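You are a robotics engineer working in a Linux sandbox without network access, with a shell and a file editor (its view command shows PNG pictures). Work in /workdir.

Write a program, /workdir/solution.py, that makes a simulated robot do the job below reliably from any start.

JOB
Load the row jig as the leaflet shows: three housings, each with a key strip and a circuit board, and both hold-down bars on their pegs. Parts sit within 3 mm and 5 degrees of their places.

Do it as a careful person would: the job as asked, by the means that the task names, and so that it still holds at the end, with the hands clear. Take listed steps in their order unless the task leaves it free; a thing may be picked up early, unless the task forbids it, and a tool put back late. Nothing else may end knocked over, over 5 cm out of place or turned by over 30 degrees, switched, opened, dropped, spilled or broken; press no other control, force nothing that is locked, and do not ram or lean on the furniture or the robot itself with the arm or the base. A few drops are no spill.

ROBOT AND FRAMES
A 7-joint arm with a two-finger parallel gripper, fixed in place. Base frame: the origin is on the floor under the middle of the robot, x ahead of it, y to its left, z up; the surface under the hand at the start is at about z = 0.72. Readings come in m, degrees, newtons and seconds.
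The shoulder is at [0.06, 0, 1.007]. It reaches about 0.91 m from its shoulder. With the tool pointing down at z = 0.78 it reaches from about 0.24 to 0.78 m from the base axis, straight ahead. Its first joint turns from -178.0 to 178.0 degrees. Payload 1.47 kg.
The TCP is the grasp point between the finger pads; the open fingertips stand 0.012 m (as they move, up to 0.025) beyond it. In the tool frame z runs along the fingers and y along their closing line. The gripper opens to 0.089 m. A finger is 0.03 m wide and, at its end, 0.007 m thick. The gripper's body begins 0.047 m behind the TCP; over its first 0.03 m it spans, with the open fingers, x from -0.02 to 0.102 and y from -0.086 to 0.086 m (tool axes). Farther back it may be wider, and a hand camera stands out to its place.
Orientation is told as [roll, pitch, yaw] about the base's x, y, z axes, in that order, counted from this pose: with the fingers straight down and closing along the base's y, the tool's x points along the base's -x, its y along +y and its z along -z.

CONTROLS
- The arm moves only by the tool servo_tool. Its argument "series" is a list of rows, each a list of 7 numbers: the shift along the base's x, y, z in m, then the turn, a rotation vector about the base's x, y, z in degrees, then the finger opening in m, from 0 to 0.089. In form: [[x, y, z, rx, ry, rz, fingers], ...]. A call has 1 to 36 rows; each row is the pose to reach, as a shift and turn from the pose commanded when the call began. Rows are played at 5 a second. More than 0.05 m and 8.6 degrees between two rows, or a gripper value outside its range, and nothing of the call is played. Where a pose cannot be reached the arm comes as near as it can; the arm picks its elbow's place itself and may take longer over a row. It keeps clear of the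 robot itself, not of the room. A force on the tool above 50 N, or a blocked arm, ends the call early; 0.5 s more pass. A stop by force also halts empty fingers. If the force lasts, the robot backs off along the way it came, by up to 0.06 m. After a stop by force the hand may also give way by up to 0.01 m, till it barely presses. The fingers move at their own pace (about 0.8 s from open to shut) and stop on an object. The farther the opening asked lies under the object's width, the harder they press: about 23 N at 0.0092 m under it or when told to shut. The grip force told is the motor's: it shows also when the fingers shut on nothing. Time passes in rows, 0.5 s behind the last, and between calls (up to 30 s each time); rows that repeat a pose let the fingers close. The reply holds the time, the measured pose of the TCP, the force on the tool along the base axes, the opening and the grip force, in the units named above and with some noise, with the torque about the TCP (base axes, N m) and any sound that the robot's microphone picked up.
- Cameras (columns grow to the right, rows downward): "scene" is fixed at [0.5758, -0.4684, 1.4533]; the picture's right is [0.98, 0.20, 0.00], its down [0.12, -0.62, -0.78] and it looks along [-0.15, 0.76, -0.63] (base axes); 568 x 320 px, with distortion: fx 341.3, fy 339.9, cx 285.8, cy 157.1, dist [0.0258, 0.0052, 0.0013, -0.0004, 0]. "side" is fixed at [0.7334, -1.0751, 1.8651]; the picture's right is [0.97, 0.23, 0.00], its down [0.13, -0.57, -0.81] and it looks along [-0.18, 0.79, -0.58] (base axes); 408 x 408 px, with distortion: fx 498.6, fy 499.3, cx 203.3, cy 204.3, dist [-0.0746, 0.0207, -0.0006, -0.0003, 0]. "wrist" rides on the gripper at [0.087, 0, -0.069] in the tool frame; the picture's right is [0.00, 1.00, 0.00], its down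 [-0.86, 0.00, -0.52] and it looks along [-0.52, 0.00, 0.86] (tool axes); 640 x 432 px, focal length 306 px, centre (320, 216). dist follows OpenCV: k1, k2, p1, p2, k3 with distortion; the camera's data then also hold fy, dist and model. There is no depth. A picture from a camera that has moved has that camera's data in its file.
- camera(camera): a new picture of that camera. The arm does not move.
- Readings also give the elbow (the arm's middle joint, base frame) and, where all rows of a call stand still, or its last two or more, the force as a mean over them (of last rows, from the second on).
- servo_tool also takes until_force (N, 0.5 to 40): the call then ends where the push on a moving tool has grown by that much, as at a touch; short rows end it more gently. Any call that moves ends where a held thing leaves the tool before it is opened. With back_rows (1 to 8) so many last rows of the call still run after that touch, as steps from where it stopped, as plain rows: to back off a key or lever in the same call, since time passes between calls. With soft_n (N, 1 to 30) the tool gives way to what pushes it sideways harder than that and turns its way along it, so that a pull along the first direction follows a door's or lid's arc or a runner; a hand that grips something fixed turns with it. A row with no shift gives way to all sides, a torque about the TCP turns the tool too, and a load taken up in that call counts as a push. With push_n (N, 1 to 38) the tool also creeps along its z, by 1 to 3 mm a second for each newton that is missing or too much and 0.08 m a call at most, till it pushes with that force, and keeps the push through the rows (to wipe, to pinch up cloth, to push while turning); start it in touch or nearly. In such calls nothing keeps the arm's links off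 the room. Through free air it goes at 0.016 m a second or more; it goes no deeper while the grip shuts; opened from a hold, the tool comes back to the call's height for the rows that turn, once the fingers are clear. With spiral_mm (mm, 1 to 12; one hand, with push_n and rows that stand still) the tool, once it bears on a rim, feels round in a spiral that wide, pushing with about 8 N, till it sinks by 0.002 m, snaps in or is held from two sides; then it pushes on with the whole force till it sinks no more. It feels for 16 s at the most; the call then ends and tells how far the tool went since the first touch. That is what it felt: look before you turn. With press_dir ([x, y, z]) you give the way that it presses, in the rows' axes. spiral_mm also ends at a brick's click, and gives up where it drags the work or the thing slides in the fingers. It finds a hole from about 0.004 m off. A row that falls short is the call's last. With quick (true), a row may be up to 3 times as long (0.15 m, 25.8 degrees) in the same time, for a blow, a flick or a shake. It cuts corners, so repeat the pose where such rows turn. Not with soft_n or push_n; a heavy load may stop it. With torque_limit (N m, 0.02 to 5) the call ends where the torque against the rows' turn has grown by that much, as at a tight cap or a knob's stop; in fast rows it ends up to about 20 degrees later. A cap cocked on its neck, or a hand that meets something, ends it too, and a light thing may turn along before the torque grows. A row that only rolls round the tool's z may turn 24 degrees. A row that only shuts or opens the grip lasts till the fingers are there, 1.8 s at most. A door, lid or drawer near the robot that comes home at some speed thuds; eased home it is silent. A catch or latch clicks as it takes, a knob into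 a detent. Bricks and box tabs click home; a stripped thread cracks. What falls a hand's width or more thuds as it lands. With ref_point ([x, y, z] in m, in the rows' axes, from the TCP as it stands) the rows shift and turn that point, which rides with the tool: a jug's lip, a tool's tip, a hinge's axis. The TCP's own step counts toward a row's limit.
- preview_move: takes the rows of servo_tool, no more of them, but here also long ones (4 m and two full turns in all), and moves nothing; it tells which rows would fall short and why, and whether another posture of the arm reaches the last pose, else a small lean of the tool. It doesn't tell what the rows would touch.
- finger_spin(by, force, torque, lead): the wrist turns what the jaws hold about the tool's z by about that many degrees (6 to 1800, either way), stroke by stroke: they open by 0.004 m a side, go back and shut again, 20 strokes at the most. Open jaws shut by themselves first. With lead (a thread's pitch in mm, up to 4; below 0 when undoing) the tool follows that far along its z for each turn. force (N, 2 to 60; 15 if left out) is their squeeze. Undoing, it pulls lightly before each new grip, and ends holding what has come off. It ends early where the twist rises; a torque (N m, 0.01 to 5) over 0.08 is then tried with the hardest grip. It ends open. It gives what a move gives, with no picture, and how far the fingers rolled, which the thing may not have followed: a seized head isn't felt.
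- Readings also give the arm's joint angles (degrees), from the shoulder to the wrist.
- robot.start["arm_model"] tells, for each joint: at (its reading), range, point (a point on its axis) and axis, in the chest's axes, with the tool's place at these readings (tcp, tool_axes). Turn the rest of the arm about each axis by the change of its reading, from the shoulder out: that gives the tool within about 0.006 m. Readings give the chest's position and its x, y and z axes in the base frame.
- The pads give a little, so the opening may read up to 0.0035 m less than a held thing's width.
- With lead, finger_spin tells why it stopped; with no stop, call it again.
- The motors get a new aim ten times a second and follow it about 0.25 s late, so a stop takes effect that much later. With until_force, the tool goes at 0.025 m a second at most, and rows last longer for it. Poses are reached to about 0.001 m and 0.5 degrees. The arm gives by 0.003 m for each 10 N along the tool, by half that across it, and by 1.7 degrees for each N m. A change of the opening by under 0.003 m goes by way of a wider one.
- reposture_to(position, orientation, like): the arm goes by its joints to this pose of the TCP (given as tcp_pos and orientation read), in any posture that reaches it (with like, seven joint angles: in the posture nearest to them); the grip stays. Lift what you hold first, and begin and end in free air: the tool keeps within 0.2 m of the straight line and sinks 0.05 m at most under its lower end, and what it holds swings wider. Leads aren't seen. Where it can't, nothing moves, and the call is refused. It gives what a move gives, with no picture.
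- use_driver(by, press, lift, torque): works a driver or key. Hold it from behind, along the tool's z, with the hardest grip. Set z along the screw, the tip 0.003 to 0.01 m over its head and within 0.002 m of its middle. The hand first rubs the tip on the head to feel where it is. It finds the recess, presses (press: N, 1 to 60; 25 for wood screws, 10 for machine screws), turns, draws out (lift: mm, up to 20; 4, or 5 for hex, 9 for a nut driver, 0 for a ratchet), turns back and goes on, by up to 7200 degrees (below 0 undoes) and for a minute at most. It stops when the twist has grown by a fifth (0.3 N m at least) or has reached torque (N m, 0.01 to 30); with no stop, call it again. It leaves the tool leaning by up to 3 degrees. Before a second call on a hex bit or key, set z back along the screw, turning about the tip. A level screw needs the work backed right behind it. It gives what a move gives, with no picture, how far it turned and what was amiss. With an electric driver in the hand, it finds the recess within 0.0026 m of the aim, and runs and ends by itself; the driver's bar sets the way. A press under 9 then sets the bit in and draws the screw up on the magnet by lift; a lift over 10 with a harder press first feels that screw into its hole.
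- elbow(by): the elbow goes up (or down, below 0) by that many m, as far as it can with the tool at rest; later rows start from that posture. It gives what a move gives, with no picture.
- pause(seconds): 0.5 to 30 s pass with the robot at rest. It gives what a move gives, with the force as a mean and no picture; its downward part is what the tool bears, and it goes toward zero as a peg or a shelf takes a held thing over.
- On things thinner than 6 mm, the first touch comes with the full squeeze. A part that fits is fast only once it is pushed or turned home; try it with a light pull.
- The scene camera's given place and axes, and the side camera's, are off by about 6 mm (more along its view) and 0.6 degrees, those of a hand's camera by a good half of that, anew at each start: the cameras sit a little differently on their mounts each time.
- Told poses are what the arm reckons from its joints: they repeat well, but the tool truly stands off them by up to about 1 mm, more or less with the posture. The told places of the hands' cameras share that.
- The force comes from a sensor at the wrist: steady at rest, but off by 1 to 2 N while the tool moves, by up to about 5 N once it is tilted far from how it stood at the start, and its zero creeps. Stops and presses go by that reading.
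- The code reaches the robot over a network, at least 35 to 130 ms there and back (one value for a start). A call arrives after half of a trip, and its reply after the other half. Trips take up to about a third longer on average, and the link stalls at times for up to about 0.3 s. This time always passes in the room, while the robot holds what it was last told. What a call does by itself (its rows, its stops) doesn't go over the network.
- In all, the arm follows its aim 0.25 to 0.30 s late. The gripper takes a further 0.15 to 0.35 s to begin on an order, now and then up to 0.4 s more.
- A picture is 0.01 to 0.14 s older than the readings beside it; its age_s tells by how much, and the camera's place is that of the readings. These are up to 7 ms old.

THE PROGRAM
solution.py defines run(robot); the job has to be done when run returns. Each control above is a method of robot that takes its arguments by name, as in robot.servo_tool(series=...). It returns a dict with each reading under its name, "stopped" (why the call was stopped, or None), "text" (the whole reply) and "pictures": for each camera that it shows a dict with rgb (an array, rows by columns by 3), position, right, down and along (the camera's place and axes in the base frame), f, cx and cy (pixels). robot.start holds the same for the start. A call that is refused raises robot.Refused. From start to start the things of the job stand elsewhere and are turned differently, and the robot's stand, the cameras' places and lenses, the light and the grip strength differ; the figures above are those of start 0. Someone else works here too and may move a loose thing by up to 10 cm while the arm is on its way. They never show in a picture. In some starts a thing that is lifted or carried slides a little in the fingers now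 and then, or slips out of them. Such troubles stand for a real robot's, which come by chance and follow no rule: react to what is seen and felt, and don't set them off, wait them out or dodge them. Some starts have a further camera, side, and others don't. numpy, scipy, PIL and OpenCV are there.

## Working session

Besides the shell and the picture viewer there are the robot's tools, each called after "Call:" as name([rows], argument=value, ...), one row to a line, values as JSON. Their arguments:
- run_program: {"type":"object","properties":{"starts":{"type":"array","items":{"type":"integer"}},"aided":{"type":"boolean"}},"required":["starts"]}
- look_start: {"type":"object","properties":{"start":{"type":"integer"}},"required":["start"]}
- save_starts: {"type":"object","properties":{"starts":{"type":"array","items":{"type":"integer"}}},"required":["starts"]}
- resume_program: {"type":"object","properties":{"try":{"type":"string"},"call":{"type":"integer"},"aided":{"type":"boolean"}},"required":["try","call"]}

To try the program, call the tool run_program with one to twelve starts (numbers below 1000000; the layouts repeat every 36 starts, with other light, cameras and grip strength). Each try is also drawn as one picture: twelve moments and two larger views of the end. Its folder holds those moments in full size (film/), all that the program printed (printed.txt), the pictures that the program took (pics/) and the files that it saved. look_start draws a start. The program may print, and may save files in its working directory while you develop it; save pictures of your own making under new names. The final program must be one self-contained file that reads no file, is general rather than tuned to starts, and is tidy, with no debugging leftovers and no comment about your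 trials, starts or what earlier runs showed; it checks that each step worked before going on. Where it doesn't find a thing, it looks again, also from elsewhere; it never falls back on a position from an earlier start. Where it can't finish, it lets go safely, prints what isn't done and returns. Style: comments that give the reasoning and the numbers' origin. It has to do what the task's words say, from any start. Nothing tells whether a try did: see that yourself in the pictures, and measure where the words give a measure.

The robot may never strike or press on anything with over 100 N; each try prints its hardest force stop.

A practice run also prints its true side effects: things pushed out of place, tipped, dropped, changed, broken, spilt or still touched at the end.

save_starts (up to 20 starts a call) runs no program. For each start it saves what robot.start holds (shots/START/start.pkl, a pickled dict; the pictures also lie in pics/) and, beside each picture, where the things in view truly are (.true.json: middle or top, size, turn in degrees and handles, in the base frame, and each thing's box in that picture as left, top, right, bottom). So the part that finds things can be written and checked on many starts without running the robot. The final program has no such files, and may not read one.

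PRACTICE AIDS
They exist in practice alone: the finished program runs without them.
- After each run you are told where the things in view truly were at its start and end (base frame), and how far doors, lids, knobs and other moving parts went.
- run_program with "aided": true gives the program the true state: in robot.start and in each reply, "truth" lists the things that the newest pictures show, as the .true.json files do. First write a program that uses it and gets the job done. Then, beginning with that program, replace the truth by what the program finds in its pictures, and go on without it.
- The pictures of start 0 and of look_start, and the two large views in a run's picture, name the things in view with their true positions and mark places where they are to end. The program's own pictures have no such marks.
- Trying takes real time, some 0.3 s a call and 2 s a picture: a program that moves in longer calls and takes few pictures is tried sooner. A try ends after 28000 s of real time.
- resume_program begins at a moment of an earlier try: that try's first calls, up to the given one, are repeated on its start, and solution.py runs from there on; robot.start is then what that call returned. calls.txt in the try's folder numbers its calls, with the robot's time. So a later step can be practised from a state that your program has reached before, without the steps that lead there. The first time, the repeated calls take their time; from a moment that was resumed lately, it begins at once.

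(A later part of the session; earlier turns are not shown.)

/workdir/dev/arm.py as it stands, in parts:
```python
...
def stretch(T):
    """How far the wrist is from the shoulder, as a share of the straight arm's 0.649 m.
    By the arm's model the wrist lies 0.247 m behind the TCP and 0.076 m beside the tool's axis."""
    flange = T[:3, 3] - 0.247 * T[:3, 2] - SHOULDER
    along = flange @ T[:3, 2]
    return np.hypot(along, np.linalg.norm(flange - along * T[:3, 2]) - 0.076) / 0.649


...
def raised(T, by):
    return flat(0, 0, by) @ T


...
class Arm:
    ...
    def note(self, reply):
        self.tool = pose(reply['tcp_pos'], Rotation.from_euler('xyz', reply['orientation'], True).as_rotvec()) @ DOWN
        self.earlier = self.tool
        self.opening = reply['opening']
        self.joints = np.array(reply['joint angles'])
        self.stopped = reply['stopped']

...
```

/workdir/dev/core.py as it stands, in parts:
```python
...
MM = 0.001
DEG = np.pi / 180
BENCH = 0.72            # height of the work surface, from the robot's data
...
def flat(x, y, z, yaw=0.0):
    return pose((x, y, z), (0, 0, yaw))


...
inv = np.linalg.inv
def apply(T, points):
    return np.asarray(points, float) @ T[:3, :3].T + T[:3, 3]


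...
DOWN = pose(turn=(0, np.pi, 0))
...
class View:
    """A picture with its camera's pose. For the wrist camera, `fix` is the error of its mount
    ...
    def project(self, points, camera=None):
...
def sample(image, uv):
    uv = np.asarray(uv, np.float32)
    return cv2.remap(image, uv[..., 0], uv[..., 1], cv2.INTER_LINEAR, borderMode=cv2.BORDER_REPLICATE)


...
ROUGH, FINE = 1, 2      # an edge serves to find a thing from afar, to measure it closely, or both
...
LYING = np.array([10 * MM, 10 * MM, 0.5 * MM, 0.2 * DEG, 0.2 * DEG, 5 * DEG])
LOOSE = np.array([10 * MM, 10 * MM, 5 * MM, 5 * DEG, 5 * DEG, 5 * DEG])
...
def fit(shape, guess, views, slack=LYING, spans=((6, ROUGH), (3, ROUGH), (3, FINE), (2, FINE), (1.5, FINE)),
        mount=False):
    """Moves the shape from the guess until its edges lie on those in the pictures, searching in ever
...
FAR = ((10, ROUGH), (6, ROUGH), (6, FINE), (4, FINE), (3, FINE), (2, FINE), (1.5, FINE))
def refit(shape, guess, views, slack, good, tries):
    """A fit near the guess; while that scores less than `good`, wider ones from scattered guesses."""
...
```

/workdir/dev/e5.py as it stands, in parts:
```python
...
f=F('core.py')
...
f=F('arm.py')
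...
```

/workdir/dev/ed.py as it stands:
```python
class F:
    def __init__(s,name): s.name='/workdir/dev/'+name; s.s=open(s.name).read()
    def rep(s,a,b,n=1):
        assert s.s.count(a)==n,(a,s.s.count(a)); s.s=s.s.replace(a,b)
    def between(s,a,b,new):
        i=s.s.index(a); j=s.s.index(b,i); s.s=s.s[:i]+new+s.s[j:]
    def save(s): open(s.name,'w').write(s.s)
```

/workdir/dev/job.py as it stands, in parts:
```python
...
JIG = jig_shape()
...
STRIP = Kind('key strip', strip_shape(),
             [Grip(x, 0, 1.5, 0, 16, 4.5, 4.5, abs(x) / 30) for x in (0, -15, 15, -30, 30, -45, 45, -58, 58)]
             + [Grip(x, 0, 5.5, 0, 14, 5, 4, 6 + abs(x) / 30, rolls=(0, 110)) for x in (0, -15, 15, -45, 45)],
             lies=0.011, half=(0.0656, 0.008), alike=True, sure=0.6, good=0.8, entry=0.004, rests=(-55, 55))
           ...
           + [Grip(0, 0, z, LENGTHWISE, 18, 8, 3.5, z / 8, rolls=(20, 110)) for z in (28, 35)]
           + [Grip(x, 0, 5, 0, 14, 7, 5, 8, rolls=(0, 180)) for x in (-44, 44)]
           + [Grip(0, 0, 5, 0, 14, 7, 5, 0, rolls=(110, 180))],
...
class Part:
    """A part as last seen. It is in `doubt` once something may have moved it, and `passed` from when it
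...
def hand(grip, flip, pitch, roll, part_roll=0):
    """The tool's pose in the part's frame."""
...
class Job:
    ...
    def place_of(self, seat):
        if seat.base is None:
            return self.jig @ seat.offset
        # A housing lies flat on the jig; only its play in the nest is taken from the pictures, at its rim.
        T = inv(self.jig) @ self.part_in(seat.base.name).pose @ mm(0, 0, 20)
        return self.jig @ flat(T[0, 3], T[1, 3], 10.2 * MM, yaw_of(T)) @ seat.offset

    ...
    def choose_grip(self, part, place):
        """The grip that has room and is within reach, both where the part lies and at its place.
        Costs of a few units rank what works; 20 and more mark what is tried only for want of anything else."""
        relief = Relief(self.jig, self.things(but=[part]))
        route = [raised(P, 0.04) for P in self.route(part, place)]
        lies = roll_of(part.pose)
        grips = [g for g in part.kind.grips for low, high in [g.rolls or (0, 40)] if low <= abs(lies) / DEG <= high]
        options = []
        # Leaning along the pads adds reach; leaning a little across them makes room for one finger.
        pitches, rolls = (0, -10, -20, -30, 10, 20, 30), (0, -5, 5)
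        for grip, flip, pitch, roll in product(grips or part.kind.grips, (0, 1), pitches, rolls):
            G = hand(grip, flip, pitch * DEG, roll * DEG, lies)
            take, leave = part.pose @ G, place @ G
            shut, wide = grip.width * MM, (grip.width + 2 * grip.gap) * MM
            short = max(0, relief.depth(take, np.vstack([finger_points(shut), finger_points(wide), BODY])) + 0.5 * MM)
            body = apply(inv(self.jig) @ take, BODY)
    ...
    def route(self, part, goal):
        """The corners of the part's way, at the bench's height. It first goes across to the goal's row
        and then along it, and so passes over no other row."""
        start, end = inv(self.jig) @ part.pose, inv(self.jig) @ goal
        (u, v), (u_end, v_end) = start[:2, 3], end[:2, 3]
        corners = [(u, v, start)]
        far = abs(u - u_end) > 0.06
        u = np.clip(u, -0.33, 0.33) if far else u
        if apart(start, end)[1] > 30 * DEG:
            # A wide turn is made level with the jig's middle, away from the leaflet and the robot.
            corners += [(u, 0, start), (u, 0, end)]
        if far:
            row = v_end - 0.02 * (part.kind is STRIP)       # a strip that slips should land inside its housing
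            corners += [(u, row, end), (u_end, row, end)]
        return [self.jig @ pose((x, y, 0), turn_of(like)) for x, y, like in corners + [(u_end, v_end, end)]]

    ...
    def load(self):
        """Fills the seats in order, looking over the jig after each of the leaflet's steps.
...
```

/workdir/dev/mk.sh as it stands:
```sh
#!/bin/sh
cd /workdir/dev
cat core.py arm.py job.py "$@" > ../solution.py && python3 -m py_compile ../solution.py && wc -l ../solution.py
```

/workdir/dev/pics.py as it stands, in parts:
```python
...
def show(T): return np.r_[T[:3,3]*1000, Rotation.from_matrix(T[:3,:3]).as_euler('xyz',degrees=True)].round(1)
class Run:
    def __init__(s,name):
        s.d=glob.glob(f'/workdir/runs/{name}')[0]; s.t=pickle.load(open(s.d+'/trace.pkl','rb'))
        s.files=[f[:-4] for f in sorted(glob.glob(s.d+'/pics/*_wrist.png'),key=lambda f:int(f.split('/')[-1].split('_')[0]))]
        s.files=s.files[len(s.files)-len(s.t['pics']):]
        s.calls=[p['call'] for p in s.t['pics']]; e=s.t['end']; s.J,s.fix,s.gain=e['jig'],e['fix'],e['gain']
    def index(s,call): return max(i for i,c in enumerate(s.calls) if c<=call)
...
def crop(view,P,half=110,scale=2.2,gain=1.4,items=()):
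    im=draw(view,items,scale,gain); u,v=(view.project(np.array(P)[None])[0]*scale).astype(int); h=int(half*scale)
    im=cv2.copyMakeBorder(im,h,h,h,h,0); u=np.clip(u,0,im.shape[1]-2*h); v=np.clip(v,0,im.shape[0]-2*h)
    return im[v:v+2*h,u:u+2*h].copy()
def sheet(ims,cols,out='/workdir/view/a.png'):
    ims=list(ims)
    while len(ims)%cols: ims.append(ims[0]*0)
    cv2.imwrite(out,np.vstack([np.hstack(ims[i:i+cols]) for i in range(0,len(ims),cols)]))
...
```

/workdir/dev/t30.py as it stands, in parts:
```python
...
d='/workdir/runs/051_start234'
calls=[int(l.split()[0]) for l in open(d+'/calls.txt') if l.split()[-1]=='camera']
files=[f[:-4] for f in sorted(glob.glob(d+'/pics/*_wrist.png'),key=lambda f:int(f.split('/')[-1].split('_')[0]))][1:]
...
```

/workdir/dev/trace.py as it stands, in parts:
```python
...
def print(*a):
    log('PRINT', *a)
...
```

Call:
run_program(starts=[290,293,296,299,302,305,308,311,314,317,320,323])

```text
start 290: the program ran to its end; ended at 671 s after 453 calls; force stops 0; side effects: none; picture: runs/053_start290/film.png
truly, at the start (base frame, m): control panel housing middle [0.124, 0.524, 0.735], turned -41.0 degrees; rubber key strip middle [0.66, 0.277, 0.735], turned -42.0 degrees; display circuit board middle [0.516, 0.121, 0.738], turned -44.0 degrees; control panel housing middle [0.191, 0.621, 0.735], turned -36.0 degrees; rubber key strip middle [0.685, 0.3, 0.735], turned -43.0 degrees; display circuit board middle [0.57, 0.178, 0.738], turned -42.0 degrees; control panel housing middle [0.287, 0.737, 0.735], turned -45.0 degrees; rubber key strip middle [0.709, 0.324, 0.735], turned -43.0 degrees; display circuit board middle [0.623, 0.235, 0.738], turned -44.0 degrees; hold-down bar middle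 [0.698, 0.138, 0.735], turned -44.0 degrees; hold-down bar middle [0.712, 0.069, 0.735], turned -51.0 degrees
truly, at the end (base frame, m): control panel housing middle [0.363, 0.334, 0.745], turned -45.0 degrees; rubber key strip middle [0.378, 0.35, 0.737], turned -45.0 degrees; display circuit board middle [0.488, 0.461, 0.747], turned -45.0 degrees; control panel housing middle [0.425, 0.397, 0.745], turned -45.0 degrees; rubber key strip middle [0.44, 0.412, 0.737], turned -45.0 degrees; display circuit board middle [0.363, 0.336, 0.747], turned -45.0 degrees; control panel housing middle [0.488, 0.458, 0.745], turned -45.0 degrees; rubber key strip middle [0.502, 0.474, 0.737], turned -44.0 degrees; display circuit board middle [0.426, 0.398, 0.747], turned -45.0 degrees; hold-down bar middle [0.357, 0.462, 0.765], turned -45.0 degrees; hold-down bar middle [0.491, 0.331, 0.765], turned -45.0 degrees; leaflet middle [0.636, 0.607, 0.853], turned -45.0 degrees; foam parts rest middle [0.604, 0.214, 0.727], turned -43.0 degrees
truly, parts that move: mailer left inner wall turns from 90 (shut) to 0 (open) degrees: 0 at the start, 0 to 0 on the way, 0 at the end; mailer left wall top turns from 90 (shut) to 0 (open) degrees: 0 at the start, 0 to 0 on the way, 0 at the end
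middle housing: it is not where it was
middle housing: it slipped out of the fingers
front key strip: it slipped out of the fingers
The jig is loaded.

start 293: the program ran to its end; ended at 644 s after 444 calls; force stops 0; side effects: none; picture: runs/053_start293/film.png
truly, at the start (base frame, m): control panel housing middle [0.085, 0.438, 0.735], turned -50.0 degrees; rubber key strip middle [0.637, 0.172, 0.735], turned -47.0 degrees; display circuit board middle [0.482, 0.028, 0.738], turned -48.0 degrees; control panel housing middle [0.161, 0.52, 0.735], turned -48.0 degrees; rubber key strip middle [0.663, 0.193, 0.735], turned -48.0 degrees; display circuit board middle [0.539, 0.08, 0.738], turned -46.0 degrees; control panel housing middle [0.238, 0.607, 0.735], turned -36.0 degrees; rubber key strip middle [0.689, 0.215, 0.735], turned -47.0 degrees; display circuit board middle [0.597, 0.133, 0.738], turned -48.0 degrees; hold-down bar middle [0.652, 0.027, 0.735], turned -45.0 degrees; hold-down bar middle [0.757, -0.046, 0.735], turned 117.0 degrees; foam parts rest middle [0.576, 0.113, 0.727], turned -47.0 degrees; key carton middle [0.778, -0.205, 0.728], turned 43.0 degrees
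truly, at the end (base frame, m): control panel housing middle [0.327, 0.228, 0.745], turned -45.0 degrees; rubber key strip middle [0.343, 0.243, 0.737], turned -45.0 degrees; display circuit board middle [0.328, 0.229, 0.747], turned -46.0 degrees; control panel housing middle [0.39, 0.289, 0.745], turned -45.0 degrees; rubber key strip middle [0.404, 0.304, 0.737], turned -45.0 degrees; display circuit board middle [0.391, 0.291, 0.747], turned -45.0 degrees; control panel housing middle [0.451, 0.352, 0.745], turned -45.0 degrees; rubber key strip middle [0.467, 0.367, 0.737], turned -45.0 degrees; display circuit board middle [0.452, 0.353, 0.747], turned -45.0 degrees; hold-down bar middle [0.322, 0.356, 0.765], turned -45.0 degrees; hold-down bar middle [0.455, 0.223, 0.765], turned 135.0 degrees; leaflet middle [0.537, 0.555, 0.853], turned -44.0 degrees; foam parts rest middle [0.576, 0.113, 0.727], turned -47.0 degrees
truly, parts that move: mailer left inner wall turns from 90 (shut) to 0 (open) degrees: 0 at the start, 0 to 0 on the way, 0 at the end
left hold-down bar: it is not where it was
right hold-down bar: it slipped out of the fingers
The jig is loaded.

start 296: the program ran to its end; ended at 701 s after 530 calls; force stops 0; side effects: none; picture: runs/053_start296/film.png
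truly, at the start (base frame, m): control panel housing middle [0.132, 0.402, 0.735], turned -42.0 degrees; rubber key strip middle [0.679, 0.149, 0.735], turned -43.0 degrees; display circuit board middle [0.533, -0.006, 0.738], turned -45.0 degrees; control panel housing middle [0.199, 0.503, 0.735], turned -47.0 degrees; rubber key strip middle [0.704, 0.171, 0.735], turned -44.0 degrees; display circuit board middle [0.587, 0.051, 0.738], turned -42.0 degrees; control panel housing middle [0.303, 0.634, 0.735], turned 102.0 degrees; rubber key strip middle [0.728, 0.194, 0.735], turned -43.0 degrees; display circuit board middle [0.641, 0.107, 0.738], turned -44.0 degrees; hold-down bar middle [0.684, -0.023, 0.735], turned -45.0 degrees; hold-down bar middle [0.761, -0.05, 0.735], turned -33.0 degrees; foam parts rest middle [0.622, 0.086, 0.727], turned -44.0 degrees
truly, at the end (base frame, m): control panel housing middle [0.363, 0.193, 0.745], turned -45.0 degrees; rubber key strip middle [0.378, 0.208, 0.737], turned -45.0 degrees; display circuit board middle [0.363, 0.195, 0.747], turned -45.0 degrees; control panel housing middle [0.426, 0.255, 0.745], turned -45.0 degrees; rubber key strip middle [0.441, 0.27, 0.737], turned -45.0 degrees; display circuit board middle [0.488, 0.32, 0.747], turned -45.0 degrees; control panel housing middle [0.486, 0.318, 0.745], turned -45.0 degrees; rubber key strip middle [0.501, 0.333, 0.737], turned -45.0 degrees; display circuit board middle [0.427, 0.257, 0.747], turned -45.0 degrees; hold-down bar middle [0.358, 0.321, 0.765], turned -45.0 degrees; hold-down bar middle [0.49, 0.189, 0.765], turned -45.0 degrees; leaflet middle [0.636, 0.466, 0.853], turned -45.0 degrees; foam parts rest middle [0.622, 0.086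, 0.727], turned -44.0 degrees
truly, parts that move: mailer left inner wall turns from 90 (shut) to 0 (open) degrees: 0 at the start, 0 to 0 on the way, 0 at the end
The jig is loaded.

start 299: the program ran to its end; ended at 714 s after 524 calls; force stops 0; side effects: none; picture: runs/053_start299/film.png
truly, at the start (base frame, m): control panel housing middle [0.316, 0.264, 0.735], turned -97.0 degrees; rubber key strip middle [0.505, -0.331, 0.735], turned -89.0 degrees; display circuit board middle [0.292, -0.332, 0.738], turned -91.0 degrees; control panel housing middle [0.434, 0.239, 0.735], turned -92.0 degrees; rubber key strip middle [0.538, -0.333, 0.735], turned -90.0 degrees; display circuit board middle [0.37, -0.332, 0.738], turned -89.0 degrees; control panel housing middle [0.535, 0.263, 0.735], turned 93.0 degrees; rubber key strip middle [0.572, -0.335, 0.735], turned -90.0 degrees; display circuit board middle [0.448, -0.332, 0.738], turned -91.0 degrees; hold-down bar middle [0.415, -0.479, 0.735], turned -80.0 degrees; hold-down bar middle [0.413, -0.562, 0.735], turned 92.0 degrees; foam parts rest middle [0.42, -0.333, 0.727], turned -90.0 degrees
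truly, at the end (base frame, m): control panel housing middle [0.519, -0.071, 0.745], turned -90.0 degrees; rubber key strip middle [0.365, -0.071, 0.737], turned -91.0 degrees; display circuit board middle [0.521, -0.069, 0.747], turned -90.0 degrees; control panel housing middle [0.343, -0.07, 0.745], turned -90.0 degrees; rubber key strip middle [0.452, -0.07, 0.737], turned -90.0 degrees; display circuit board middle [0.346, -0.07, 0.747], turned -90.0 degrees; control panel housing middle [0.431, -0.071, 0.745], turned -90.0 degrees; rubber key strip middle [0.54, -0.07, 0.737], turned -90.0 degrees; display circuit board middle [0.433, -0.07, 0.747], turned -90.0 degrees; hold-down bar middle [0.43, 0.024, 0.765], turned -90.0 degrees; hold-down bar middle [0.43, -0.163, 0.765], turned 90.0 degrees; leaflet middle [0.729, -0.07, 0.853], turned -90.0 degrees; foam parts rest middle [0.42, -0.333, 0.727], turned -90.0 degrees
truly, parts that move: mailer left inner wall turns from 90 (shut) to 0 (open) degrees: 0 at the start, 0 to 0 on the way, 0 at the end; mailer left wall top turns from 90 (shut) to 0 (open) degrees: 0 at the start, 0 to 0 on the way, 0 at the end
The jig is loaded.

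start 302: the program ran to its end; ended at 622 s after 449 calls; force stops 0; side effects: none; picture: runs/053_start302/film.png
truly, at the start (base frame, m): control panel housing middle [0.334, 0.406, 0.735], turned -92.0 degrees; rubber key strip middle [0.512, -0.183, 0.735], turned -84.0 degrees; display circuit board middle [0.301, -0.205, 0.738], turned -85.0 degrees; control panel housing middle [0.445, 0.403, 0.735], turned -92.0 degrees; rubber key strip middle [0.546, -0.182, 0.735], turned -85.0 degrees; display circuit board middle [0.379, -0.197, 0.738], turned -83.0 degrees; control panel housing middle [0.558, 0.39, 0.735], turned -91.0 degrees; rubber key strip middle [0.579, -0.181, 0.735], turned -84.0 degrees; display circuit board middle [0.456, -0.19, 0.738], turned -85.0 degrees; hold-down bar middle [0.409, -0.447, 0.735], turned 84.0 degrees; hold-down bar middle [0.468, -0.339, 0.735], turned -94.0 degrees; foam parts rest middle [0.428, -0.194, 0.727], turned -84.0 degrees; leaflet middle [0.724, 0.085, 0.853], turned -90.0 degrees
truly, at the end (base frame, m): control panel housing middle [0.342, 0.079, 0.745], turned -90.0 degrees; rubber key strip middle [0.363, 0.079, 0.737], turned -90.0 degrees; display circuit board middle [0.52, 0.079, 0.747], turned -89.0 degrees; control panel housing middle [0.431, 0.08, 0.745], turned -90.0 degrees; rubber key strip middle [0.452, 0.08, 0.737], turned -90.0 degrees; display circuit board middle [0.344, 0.079, 0.747], turned -89.0 degrees; control panel housing middle [0.519, 0.079, 0.745], turned -90.0 degrees; rubber key strip middle [0.54, 0.08, 0.737], turned -90.0 degrees; display circuit board middle [0.433, 0.081, 0.747], turned -90.0 degrees; hold-down bar middle [0.43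, -0.014, 0.765], turned 90.0 degrees; hold-down bar middle [0.43, 0.173, 0.765], turned -90.0 degrees; leaflet middle [0.724, 0.085, 0.853], turned -90.0 degrees; foam parts rest middle [0.428, -0.194, 0.727], turned -84.0 degrees
truly, parts that move: mailer left inner wall turns from 90 (shut) to 0 (open) degrees: 0 at the start, 0 to 0 on the way, 0 at the end
The jig is loaded.

start 305: the program ran to its end; ended at 666 s after 501 calls; force stops 0; side effects: none; picture: runs/053_start305/film.png
truly, at the start (base frame, m): control panel housing middle [0.055, 0.458, 0.735], turned -40.0 degrees; rubber key strip middle [0.605, 0.208, 0.735], turned -44.0 degrees; display circuit board middle [0.455, 0.058, 0.738], turned -46.0 degrees; control panel housing middle [0.115, 0.549, 0.735], turned -43.0 degrees; rubber key strip middle [0.63, 0.231, 0.735], turned -46.0 degrees; display circuit board middle [0.51, 0.113, 0.738], turned -44.0 degrees; control panel housing middle [0.209, 0.621, 0.735], turned -52.0 degrees; rubber key strip middle [0.655, 0.253, 0.735], turned -45.0 degrees; display circuit board middle [0.566, 0.168, 0.738], turned -46.0 degrees; hold-down bar middle [0.623, 0.072, 0.735], turned -45.0 degrees; hold-down bar middle [0.703, -0.012, 0.735], turned -49.0 degrees; foam parts rest middle [0.546, 0.147, 0.727], turned -45.0 degrees
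truly, at the end (base frame, m): control panel housing middle [0.292, 0.262, 0.745], turned -45.0 degrees; rubber key strip middle [0.307, 0.278, 0.737], turned -46.0 degrees; display circuit board middle [0.292, 0.264, 0.747], turned -45.0 degrees; control panel housing middle [0.355, 0.326, 0.745], turned -45.0 degrees; rubber key strip middle [0.37, 0.341, 0.737], turned -45.0 degrees; display circuit board middle [0.416, 0.391, 0.747], turned -44.0 degrees; control panel housing middle [0.416, 0.389, 0.745], turned -45.0 degrees; rubber key strip middle [0.431, 0.404, 0.737], turned -45.0 degrees; display circuit board middle [0.355, 0.328, 0.747], turned -46.0 degrees; hold-down bar middle [0.288, 0.391, 0.765], turned -45.0 degrees; hold-down bar middle [0.42, 0.259, 0.765], turned -45.0 degrees; leaflet middle [0.562, 0.529, 0.853], turned -45.0 degrees; foam parts rest middle [0.546, 0.147, 0.727], turned -45.0 degrees
truly, parts that move: mailer left inner wall turns from 90 (shut) to 0 (open) degrees: 0 at the start, 0 to 0 on the way, 0 at the end; mailer left wall top turns from 90 (shut) to 0 (open) degrees: 0 at the start, 0 to 0 on the way, 0 at the end
The jig is loaded.

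start 308: the program ran to its end; ended at 625 s after 429 calls; force stops 0; side effects: none; picture: runs/053_start308/film.png
truly, at the start (base frame, m): control panel housing middle [0.327, 0.351, 0.735], turned -86.0 degrees; rubber key strip middle [0.525, -0.23, 0.735], turned -89.0 degrees; display circuit board middle [0.313, -0.231, 0.738], turned -91.0 degrees; control panel housing middle [0.446, 0.355, 0.735], turned -91.0 degrees; rubber key strip middle [0.559, -0.232, 0.735], turned -91.0 degrees; display circuit board middle [0.391, -0.231, 0.738], turned -89.0 degrees; control panel housing middle [0.559, 0.34, 0.735], turned -89.0 degrees; rubber key strip middle [0.592, -0.234, 0.735], turned -90.0 degrees; display circuit board middle [0.469, -0.231, 0.738], turned -91.0 degrees; hold-down bar middle [0.44, -0.366, 0.735], turned -98.0 degrees; hold-down bar middle [0.467, -0.45, 0.735], turned -83.0 degrees; leaflet middle [0.716, 0.097, 0.853], turned -90.0 degrees
truly, at the end (base frame, m): control panel housing middle [0.343, 0.03, 0.745], turned -90.0 degrees; rubber key strip middle [0.364, 0.03, 0.737], turned -90.0 degrees; display circuit board middle [0.346, 0.031, 0.747], turned -90.0 degrees; control panel housing middle [0.431, 0.03, 0.745], turned -90.0 degrees; rubber key strip middle [0.452, 0.03, 0.737], turned -90.0 degrees; display circuit board middle [0.522, 0.031, 0.747], turned -90.0 degrees; control panel housing middle [0.519, 0.03, 0.745], turned -90.0 degrees; rubber key strip middle [0.54, 0.03, 0.737], turned -90.0 degrees; display circuit board middle [0.433, 0.032, 0.747], turned -90.0 degrees; hold-down bar middle [0.431, 0.124, 0.765], turned -90.0 degrees; hold-down bar middle [0.43, -0.063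, 0.765], turned -90.0 degrees; leaflet middle [0.716, 0.097, 0.853], turned -90.0 degrees; foam parts rest middle [0.44, -0.232, 0.727], turned -90.0 degrees
truly, parts that move: mailer left inner wall turns from 90 (shut) to 0 (open) degrees: 0 at the start, 0 to 0 on the way, 0 at the end; mailer left wall top turns from 90 (shut) to 0 (open) degrees: 0 at the start, 0 to 0 on the way, 0 at the end
middle housing: it slipped out of the fingers
middle housing: it slipped out of the fingers
left hold-down bar: the fingers did not close on it
The jig is loaded.

start 311: the program ran to its end; ended at 611 s after 426 calls; force stops 0; side effects: none; picture: runs/053_start311/film.png
truly, at the start (base frame, m): control panel housing middle [0.035, 0.478, 0.735], turned -52.0 degrees; rubber key strip middle [0.602, 0.201, 0.735], turned -47.0 degrees; display circuit board middle [0.446, 0.057, 0.738], turned -49.0 degrees; control panel housing middle [0.149, 0.552, 0.735], turned -44.0 degrees; rubber key strip middle [0.629, 0.222, 0.735], turned -48.0 degrees; display circuit board middle [0.504, 0.11, 0.738], turned -47.0 degrees; control panel housing middle [0.22, 0.62, 0.735], turned -47.0 degrees; rubber key strip middle [0.655, 0.243, 0.735], turned -47.0 degrees; display circuit board middle [0.561, 0.162, 0.738], turned -48.0 degrees; hold-down bar middle [0.722, -0.012, 0.735], turned -42.0 degrees; hold-down bar middle [0.653, 0.078, 0.735], turned -42.0 degrees; foam parts rest middle [0.541, 0.142, 0.727], turned -48.0 degrees; key carton middle [0.742, -0.17, 0.728], turned 43.0 degrees
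truly, at the end (base frame, m): control panel housing middle [0.416, 0.388, 0.745], turned -45.0 degrees; rubber key strip middle [0.307, 0.279, 0.737], turned -45.0 degrees; display circuit board middle [0.292, 0.265, 0.747], turned -45.0 degrees; control panel housing middle [0.292, 0.264, 0.745], turned -45.0 degrees; rubber key strip middle [0.369, 0.341, 0.737], turned -45.0 degrees; display circuit board middle [0.355, 0.327, 0.747], turned -45.0 degrees; control panel housing middle [0.354, 0.325, 0.745], turned -45.0 degrees; rubber key strip middle [0.431, 0.404, 0.737], turned -45.0 degrees; display circuit board middle [0.417, 0.389, 0.747], turned -44.0 degrees; hold-down bar middle [0.419, 0.259, 0.765], turned -45.0 degrees; hold-down bar middle [0.287, 0.391, 0.765], turned -45.0 degrees; leaflet middle [0.565, 0.536, 0.853], turned -45.0 degrees; foam parts rest middle [0.541, 0.142, 0.727], turned -48.0 degrees
truly, parts that move: mailer left inner wall turns from 90 (shut) to 0 (open) degrees: 0 at the start, 0 to 0 on the way, 0 at the end; mailer left wall top turns from 90 (shut) to 0 (open) degrees: 0 at the start, 0 to 0 on the way, 0 at the end
The jig is loaded.

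start 314: the program ran to its end; ended at 635 s after 476 calls; force stops 0; side effects: none; picture: runs/053_start314/film.png
truly, at the start (base frame, m): control panel housing middle [0.176, 0.514, 0.735], turned -47.0 degrees; rubber key strip middle [0.698, 0.245, 0.735], turned -44.0 degrees; display circuit board middle [0.549, 0.094, 0.738], turned -46.0 degrees; control panel housing middle [0.237, 0.588, 0.735], turned -42.0 degrees; rubber key strip middle [0.724, 0.268, 0.735], turned -45.0 degrees; display circuit board middle [0.604, 0.15, 0.738], turned -44.0 degrees; control panel housing middle [0.308, 0.689, 0.735], turned -47.0 degrees; rubber key strip middle [0.749, 0.29, 0.735], turned -45.0 degrees; display circuit board middle [0.659, 0.205, 0.738], turned -46.0 degrees; hold-down bar middle [0.73, 0.116, 0.735], turned -46.0 degrees; hold-down bar middle [0.775, 0.047, 0.735], turned -62.0 degrees; foam parts rest middle [0.64, 0.184, 0.727], turned -45.0 degrees
truly, at the end (base frame, m): control panel housing middle [0.397, 0.299, 0.745], turned -45.0 degrees; rubber key strip middle [0.412, 0.314, 0.737], turned -45.0 degrees; display circuit board middle [0.522, 0.425, 0.747], turned -46.0 degrees; control panel housing middle [0.46, 0.362, 0.745], turned -45.0 degrees; rubber key strip middle [0.474, 0.377, 0.737], turned -45.0 degrees; display circuit board middle [0.397, 0.301, 0.747], turned -45.0 degrees; control panel housing middle [0.523, 0.423, 0.745], turned -45.0 degrees; rubber key strip middle [0.538, 0.438, 0.737], turned -45.0 degrees; display circuit board middle [0.461, 0.364, 0.747], turned -45.0 degrees; hold-down bar middle [0.393, 0.426, 0.765], turned -45.0 degrees; hold-down bar middle [0.526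, 0.294, 0.765], turned -45.0 degrees; leaflet middle [0.656, 0.578, 0.853], turned -45.0 degrees; foam parts rest middle [0.64, 0.184, 0.727], turned -45.0 degrees
truly, parts that move: mailer left inner wall turns from 90 (shut) to 0 (open) degrees: 0 at the start, 0 to 0 on the way, 0 at the end; mailer left wall top turns from 90 (shut) to 0 (open) degrees: 0 at the start, 0 to 0 on the way, 0 at the end
left hold-down bar: it is not where it was
The jig is loaded.

start 317: the program ran to its end; ended at 970 s after 569 calls; force stops 0; side effects: none; picture: runs/053_start317/film.png
truly, at the start (base frame, m): control panel housing middle [0.084, 0.584, 0.735], turned -41.0 degrees; rubber key strip middle [0.632, 0.313, 0.735], turned -47.0 degrees; display circuit board middle [0.477, 0.167, 0.738], turned -48.0 degrees; control panel housing middle [0.165, 0.653, 0.735], turned -47.0 degrees; rubber key strip middle [0.658, 0.334, 0.735], turned -48.0 degrees; display circuit board middle [0.534, 0.22, 0.738], turned -46.0 degrees; control panel housing middle [0.318, 0.796, 0.735], turned 29.0 degrees; rubber key strip middle [0.684, 0.355, 0.735], turned -47.0 degrees; display circuit board middle [0.591, 0.273, 0.738], turned -48.0 degrees; hold-down bar middle [0.685, 0.136, 0.735], turned -29.0 degrees; hold-down bar middle [0.797, 0.072, 0.735], turned -42.0 degrees; foam parts rest middle [0.571, 0.253, 0.727], turned -47.0 degrees
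truly, at the end (base frame, m): control panel housing middle [0.327, 0.369, 0.745], turned -45.0 degrees; rubber key strip middle [0.341, 0.384, 0.737], turned -45.0 degrees; display circuit board middle [0.477, 0.167, 0.738], turned -48.0 degrees; control panel housing middle [0.39, 0.431, 0.745], turned -45.0 degrees; rubber key strip middle [0.405, 0.446, 0.737], turned -45.0 degrees; display circuit board middle [0.534, 0.22, 0.738], turned -46.0 degrees; control panel housing middle [0.452, 0.494, 0.745], turned -45.0 degrees; rubber key strip middle [0.084, 0.585, 0.724], turned -86.0 degrees; display circuit board middle [0.591, 0.273, 0.738], turned -48.0 degrees; hold-down bar middle [0.685, 0.136, 0.735], turned -29.0 degrees; hold-down bar middle [0.797, 0.072, 0.735], turned -42.0 degrees
truly, parts that move: mailer left inner wall turns from 90 (shut) to 0 (open) degrees: 0 at the start, 0 to 0 on the way, 0 at the end
back housing: the way is blocked
back key strip: the fingers did not close on it
Not in place: back key strip, front circuit board, middle circuit board, back circuit board, left hold-down bar, right hold-down bar.

start 320: the program ran to its end; ended at 711 s after 527 calls; force stops 0; side effects: none; picture: runs/053_start320/film.png
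truly, at the start (base frame, m): control panel housing middle [0.162, 0.479, 0.735], turned -29.0 degrees; rubber key strip middle [0.711, 0.244, 0.735], turned -44.0 degrees; display circuit board middle [0.561, 0.093, 0.738], turned -46.0 degrees; control panel housing middle [0.241, 0.588, 0.735], turned -49.0 degrees; rubber key strip middle [0.736, 0.266, 0.735], turned -46.0 degrees; display circuit board middle [0.616, 0.148, 0.738], turned -44.0 degrees; control panel housing middle [0.315, 0.656, 0.735], turned -44.0 degrees; rubber key strip middle [0.761, 0.288, 0.735], turned -45.0 degrees; display circuit board middle [0.672, 0.203, 0.738], turned -46.0 degrees; hold-down bar middle [0.741, 0.116, 0.735], turned -45.0 degrees; hold-down bar middle [0.777, 0.056, 0.735], turned -51.0 degrees
truly, at the end (base frame, m): control panel housing middle [0.398, 0.299, 0.745], turned -45.0 degrees; rubber key strip middle [0.413, 0.314, 0.737], turned -44.0 degrees; display circuit board middle [0.398, 0.3, 0.747], turned -45.0 degrees; control panel housing middle [0.459, 0.361, 0.745], turned -45.0 degrees; rubber key strip middle [0.474, 0.376, 0.737], turned -45.0 degrees; display circuit board middle [0.523, 0.425, 0.747], turned -44.0 degrees; control panel housing middle [0.523, 0.423, 0.745], turned -45.0 degrees; rubber key strip middle [0.538, 0.437, 0.737], turned -45.0 degrees; display circuit board middle [0.46, 0.364, 0.747], turned -45.0 degrees; hold-down bar middle [0.393, 0.426, 0.765], turned -45.0 degrees; hold-down bar middle [0.526, 0.295, 0.765], turned -45.0 degrees; leaflet middle [0.617, 0.584, 0.853], turned -43.0 degrees; foam parts rest middle [0.652, 0.182, 0.727], turned -45.0 degrees
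truly, parts that move: mailer left inner wall turns from 90 (shut) to 0 (open) degrees: 0 at the start, 0 to 0 on the way, 0 at the end
middle housing: it slipped out of the fingers
The jig is loaded.

start 323: the program ran to its end; ended at 615 s after 466 calls; force stops 0; side effects: none; picture: runs/053_start323/film.png
truly, at the start (base frame, m): control panel housing middle [0.048, 0.485, 0.735], turned -44.0 degrees; rubber key strip middle [0.606, 0.188, 0.735], turned -41.0 degrees; display circuit board middle [0.466, 0.028, 0.738], turned -42.0 degrees; control panel housing middle [0.129, 0.55, 0.735], turned -46.0 degrees; rubber key strip middle [0.629, 0.212, 0.735], turned -42.0 degrees; display circuit board middle [0.518, 0.086, 0.738], turned -40.0 degrees; control panel housing middle [0.187, 0.638, 0.735], turned -46.0 degrees; rubber key strip middle [0.653, 0.236, 0.735], turned -41.0 degrees; display circuit board middle [0.569, 0.145, 0.738], turned -42.0 degrees; hold-down bar middle [0.689, -0.03, 0.735], turned 145.0 degrees; hold-down bar middle [0.66, 0.04, 0.735], turned -44.0 degrees; foam parts rest middle [0.551, 0.123, 0.727], turned -41.0 degrees; key carton middle [0.742, -0.17, 0.728], turned 43.0 degrees
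truly, at the end (base frame, m): control panel housing middle [0.293, 0.264, 0.745], turned -45.0 degrees; rubber key strip middle [0.308, 0.279, 0.737], turned -45.0 degrees; display circuit board middle [0.419, 0.389, 0.747], turned -44.0 degrees; control panel housing middle [0.355, 0.326, 0.745], turned -45.0 degrees; rubber key strip middle [0.37, 0.341, 0.737], turned -45.0 degrees; display circuit board middle [0.295, 0.265, 0.747], turned -45.0 degrees; control panel housing middle [0.417, 0.388, 0.745], turned -45.0 degrees; rubber key strip middle [0.432, 0.403, 0.737], turned -45.0 degrees; display circuit board middle [0.355, 0.326, 0.747], turned -45.0 degrees; hold-down bar middle [0.42, 0.258, 0.765], turned 135.0 degrees; hold-down bar middle [0.287, 0.391, 0.765], turned -45.0 degrees; leaflet middle [0.56, 0.537, 0.853], turned -45.0 degrees; foam parts rest middle [0.551, 0.123, 0.727], turned -41.0 degrees
truly, parts that move: mailer left inner wall turns from 90 (shut) to 0 (open) degrees: 0 at the start, 0 to 0 on the way, 0 at the end; mailer left wall top turns from 90 (shut) to 0 (open) degrees: 0 at the start, 0 to 0 on the way, 0 at the end
The jig is loaded.
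```

```bash
cd /workdir/dev; cat > un.py <<'E'
# helpers for a run without trace
from pics import *
class Un:
    def __init__(s,name,J):
        s.d=f'/workdir/runs/{name}'
        L=[l.split() for l in open(s.d+'/calls.txt')]
        s.calls=[int(l[0]) for l in L if l[-1]=='camera']; s.time={int(l[0]):float(l[1]) for l in L}
        s.files=[f[:-4] for f in sorted(glob.glob(s.d+'/pics/*_wrist.png'),key=lambda f:int(f.split('/')[-1].split('_')[0]))][1:]
        s.fix,s.gain=np.eye(4),np.ones(3)
        views=[s.V(c) for c in s.calls[:5]]
        b=fit(JIG,J,views,LYING,((12,ROUGH),)+FAR,mount=True); s.J=b.pose; s.fix=inv(views[0].told)@views[0].camera
        plate = apply(s.J, np.array(list(product(range(-50, 51, 10), range(-50, 101, 10), [10]))) * MM)
        s.gain = 170 / np.median(sample(views[0].rgb, views[0].project(plate)[None])[0], 0)
    def V(s,c,opening=0.088): return View(geo.load(s.files[s.calls.index(c)]),opening,s.fix,s.gain)
    def list(s,a,b):
        for c in s.calls:
            if a<=c<=b: print(c,s.time[c],show(inv(s.J)@s.V(c).tool@DOWN))
E
python3 - <<'E'
from un import *
r=Un('053_start317',flat(0.389,0.432,BENCH,-45*DEG)); print(show(r.J),show(r.fix),r.gain)
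r.list(250,460)
E
```

```text
[389.3 431.7 720.1   0.    0.  -45. ] [-0.6  1.2  0.7  0.3 -0.1  0.2] [1.202131  1.2052563 1.3669738]
259 397.4 [-251.6 -138.6  136.     0.    21.3    0. ]
262 400.4 [-306.   -58.   136.3   -0.3   21.2    0. ]
264 402.6 [-361.2 -138.7  136.3   -0.3   21.2    0. ]
266 414.4 [-323.9 -107.7   80.4    0.2   -0.2  -41.2]
282 441.7 [-251.4 -138.7  136.5    0.1   21.    -0.2]
284 443.8 [-305.6  -58.5  135.1    0.1   21.    -0.2]
286 445.9 [-361.8 -138.5  136.5    0.    21.     0.2]
288 457.3 [-323.6 -108.3   81.1    0.     0.3  -40.9]
304 484.7 [-251.2 -138.6  135.9    0.    20.8    0. ]
306 486.9 [-306.6  -59.1  135.4    0.    21.4    0. ]
308 489.0 [-361.1 -138.1  136.1   -0.1   20.8   -0.1]
310 498.1 [-324.  -108.1   81.    -0.     0.4  -41.2]
327 526.6 [-251.1 -137.4  135.3   -0.2   21.3   -0.2]
329 528.7 [-306.6  -59.4  136.3   -0.    20.7   -0.1]
331 530.8 [-361.3 -138.4  136.1   -0.    21.4    0.3]
333 540.7 [-323.7 -108.    81.2   -0.1   -0.2  -40.9]
349 567.9 [-251.1 -138.4  136.4    0.    21.2   -0.3]
351 570.0 [-306.4  -58.4  136.3   -0.    21.2    0.1]
353 572.1 [-360.3 -138.9  136.    -0.    21.1    0.1]
355 580.8 [-324.7 -107.6   80.7   -0.    -0.4  -41. ]
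371 606.6 [-251.8 -138.2  136.6   -0.3   21.2    0. ]
373 608.8 [-306.3  -58.7  136.     0.3   21.    -0.2]
375 610.9 [-360.9 -138.9  136.1   -0.1   21.4   -0. ]
377 620.4 [-323.6 -107.9   81.    -0.1   -0.1  -40.9]
393 646.0 [-251.7 -138.1  136.7    0.    21.2    0.4]
395 648.1 [-306.5  -58.8  135.9   -0.1   21.1   -0.1]
397 650.2 [-361.1 -138.6  135.9   -0.1   21.1   -0.1]
399 660.8 [-323.4 -108.9   81.1   -0.4    0.1  -41.2]
415 688.1 [-251.5 -137.8  137.     0.    21.3    0. ]
417 690.2 [-306.4  -59.1  135.8   -0.2   21.1   -0. ]
419 692.3 [-361.4 -137.7  135.4   -0.2   21.1   -0. ]
421 701.5 [-323.8 -109.4   81.1   -0.1   -0.   -41. ]
437 726.8 [-251.2 -138.5  135.9    0.3   20.8   -0. ]
439 728.9 [-306.2  -58.7  135.3   -0.2   21.2   -0.1]
441 731.0 [-360.8 -138.3  136.3   -0.2   21.2    0.2]
443 741.8 [-324.4 -108.1   80.9   -0.    -0.   -40.9]
460 768.3 [-250.7 -138.5  136.3   -0.1   21.    -0.3]
```

```bash
cd /workdir/dev; python3 - <<'E'
from un import *
r=Un('053_start317',flat(0.389,0.432,BENCH,-45*DEG))
r.list(165,259)
ims=[]
for c in (259,266,288,443):
    v=r.V(c); im=crop(v,np.array([0.084,0.585,0.724]),half=120,scale=2.6,gain=1.5); cv2.putText(im,str(c),(5,15),0,0.5,(0,255,255),1); ims.append(im)
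sheet(ims,2)
E
```

```text
165 252.5 [-71.9 -97.5 136.4  -0.2  21.1 180. ]
167 256.3 [258.7 120.2  91.6  -0.   -0.8 177.9]
172 264.2 [258.1 120.3  56.6   0.   -0.3 177.4]
174 271.4 [   0.5   21.    70.3   -0.    -0.8 -179.6]
176 273.0 [ -0.5  20.4  60.3  -0.   -0.8 179.9]
179 275.8 [ -0.3  20.6  57.2  -0.   -0.8 179.9]
191 289.5 [  0.6  20.2  56.3   0.   -0.8 179.9]
203 303.0 [  -1.    20.5   56.4   -0.2   -0.4 -179.5]
215 316.6 [   0.2   21.    56.6   -0.2   -0.8 -179.7]
221 323.6 [ 37.8  -8.7 136.6  -0.1  20.8 179.7]
223 325.7 [ -16.3   70.   135.6    0.    20.8 -179.8]
225 327.8 [-72.6  -8.6 136.2   0.1  21.4 179.9]
227 331.7 [262.  149.5  91.5  -6.7   0.6 178.2]
234 342.8 [ 298.5   60.3  135.3    0.1   21.1 -179.8]
236 344.9 [ 244.   139.3  136.1    0.1   21.1 -179.8]
238 347.0 [188.6  59.5 136.    0.1  21.1 179.7]
240 354.7 [252.1 123.8  91.8  -0.1  -0.3  -0. ]
259 397.4 [-251.6 -138.6  136.     0.    21.3    0. ]
```

View /workdir/view/a.png

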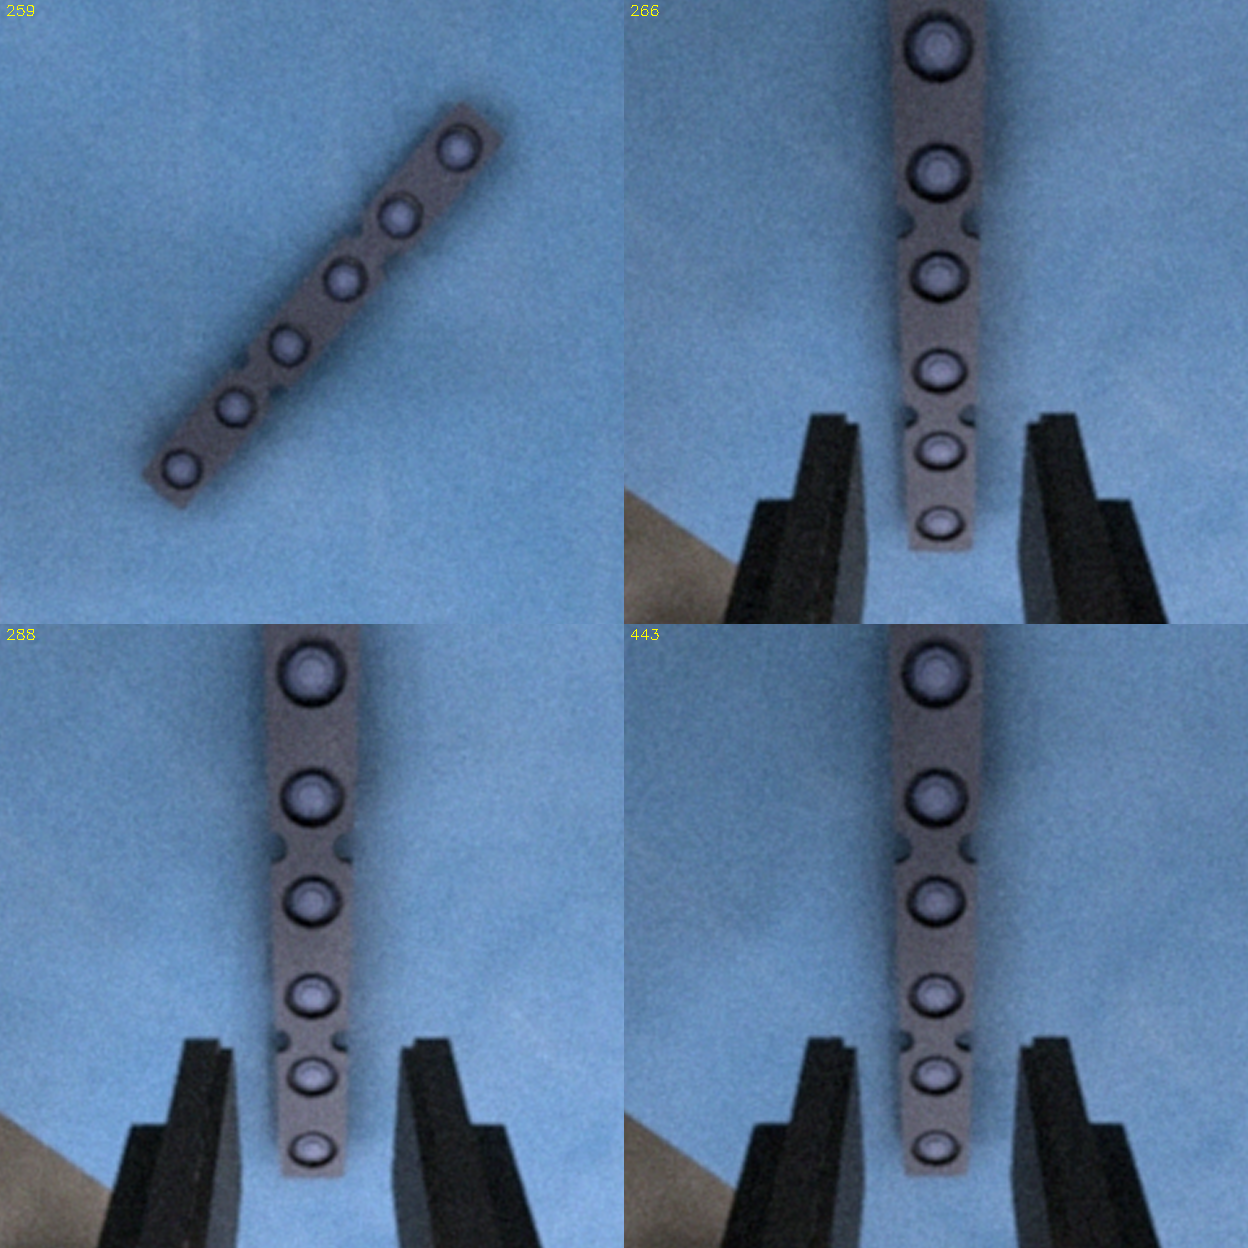

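```bash
cd /workdir/dev; cat > t31.py <<'E'
from un import *
r=Un('053_start317',flat(0.389,0.432,BENCH,-45*DEG))
class R: start=dict(tcp_pos=[0.3,0.3,1],orientation=[0,0,0],opening=0.08,stopped=None,**{'joint angles':[0]*7})
j=Job(R()); j.jig=r.J
for s in j.seats[:5]:
    p=Part(s.kind,j.place_of(s)); p.seat=s.name; j.parts.append(p)
f=refit(STRIP.shape,flat(0.084,0.585,BENCH,-86*DEG),[r.V(c) for c in (282,284,286)],LOOSE,0.8,3)
print(f.score,show(inv(r.J)@f.pose))
p=Part(STRIP,f.pose); j.parts.append(p)
import builtins
_min=builtins.min
def min(*a,**k):
    if len(a)==1 and isinstance(a[0],list) and a[0] and isinstance(a[0][0],tuple) and len(a[0][0])==4:
        for rolls in (False,True):
            for o in sorted([o for o in a[0] if bool(o[1].rolls)==rolls],key=lambda o:o[0])[:3]: print('  %.1f'%o[0],o[1].x,o[1].rolls,show(o[2]@DOWN))
    return _min(*a,**k)
import pics; pics.min=min
g,G,_=j.choose_grip(p,j.place_of(j.seats[5]))
print([round(stretch(raised(P,0.04)@hand(STRIP.grips[0],0,0,0)),3) for P in j.route(p,j.place_of(j.seats[5]))])
ims=[]
for c in (225,227,236,240):
    v=r.V(c); im=crop(v,apply(r.J,np.array([255,135,20])*MM),half=120,scale=2.2,gain=1.2); cv2.putText(im,str(c),(5,15),0,0.5,(0,255,255),1); ims.append(im)
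sheet(ims,2)
E
python3 t31.py
```

```text
0.7586313953910399 [-324.  -108.1    0.4    0.     0.   -41. ]
  6.5 15 None [23.5 -0.  30.1 -0.  20.  -0. ]
  6.7 58 None [62.3 -0.  28.7 -0.  10.  -0. ]
  7.0 30 None [38.5 -0.  30.1 -0.  20.  -0. ]
  6.0 0 (0, 110) [ 0.   0.  25.5 -0.1 -0.  -0. ]
  6.5 -15 (0, 110) [-15.    0.   25.5  -0.1  -0.   -0. ]
  6.5 15 (0, 110) [15.   0.  25.5 -0.1 -0.  -0. ]
[np.float64(0.785), np.float64(0.913), np.float64(0.914), np.float64(1.027), np.float64(0.857), np.float64(0.887)]
```

View /workdir/view/a.png

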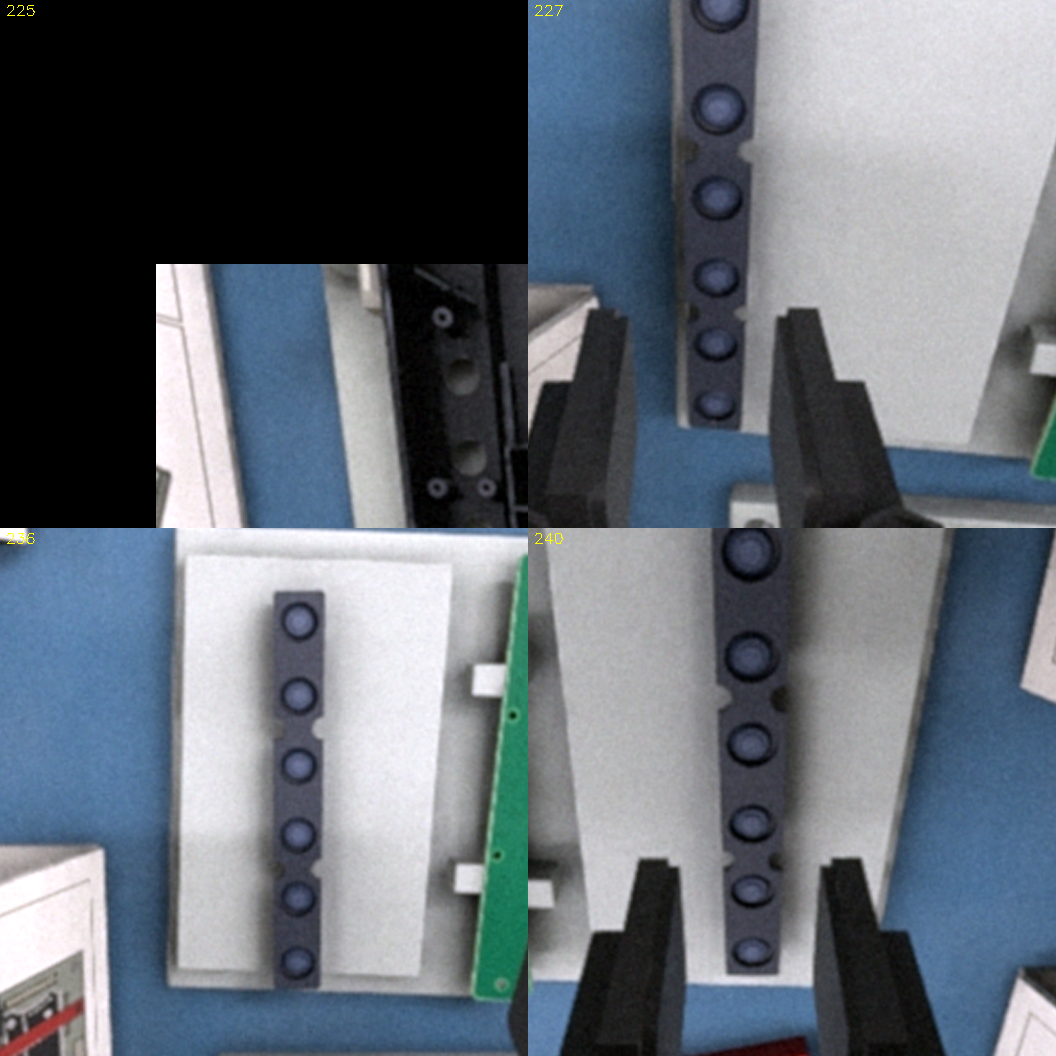

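```bash
cd /workdir/dev; cat > e6.py <<'E'
from ed import F
f=F('job.py')
f.rep('''6 + abs(x) / 30, rolls=(0, 110))''','''8 + abs(x) / 30, rolls=(15, 110))''')
f.rep('''8, rolls=(0, 180))''','''8, rolls=(15, 180))''')
f.rep('''        grips = [g for g in part.kind.grips for low, high in [g.rolls or (0, 40)] if low <= abs(lies) / DEG <= high]
''','''        # What seems upright is taken as such; once a grip has failed, it may have rolled more than it seems.
        over = max(abs(lies) / DEG, 15 if self.failed else 0)
        grips = [g for g in part.kind.grips for low, high in [g.rolls or (0, 40)] if low <= over <= high]
''')
f.rep('''        u = np.clip(u, -0.33, 0.33) if far else u
''','''        beside = 0.185 + part.kind.half[0]      # 33 mm clear of the jig; any farther out costs reach
        u = np.clip(u, -beside, beside) if far else u
''')
f.save()
E
python3 e6.py; python3 t31.py; ./mk.sh trace.py
```

```text
0.7586313953910399 [-324.  -108.1    0.4    0.     0.   -41. ]
  4.6 30 None [30.   0.  26.5  0.  -0.  -0. ]
  4.8 0 None [ 4.3 -0.  28.7 -0.  10.  -0. ]
  5.0 45 None [45.   0.  26.5  0.  -0.  -0. ]
[np.float64(0.785), np.float64(0.851), np.float64(0.851), np.float64(0.971), np.float64(0.857), np.float64(0.887)]
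1445 ../solution.py
```

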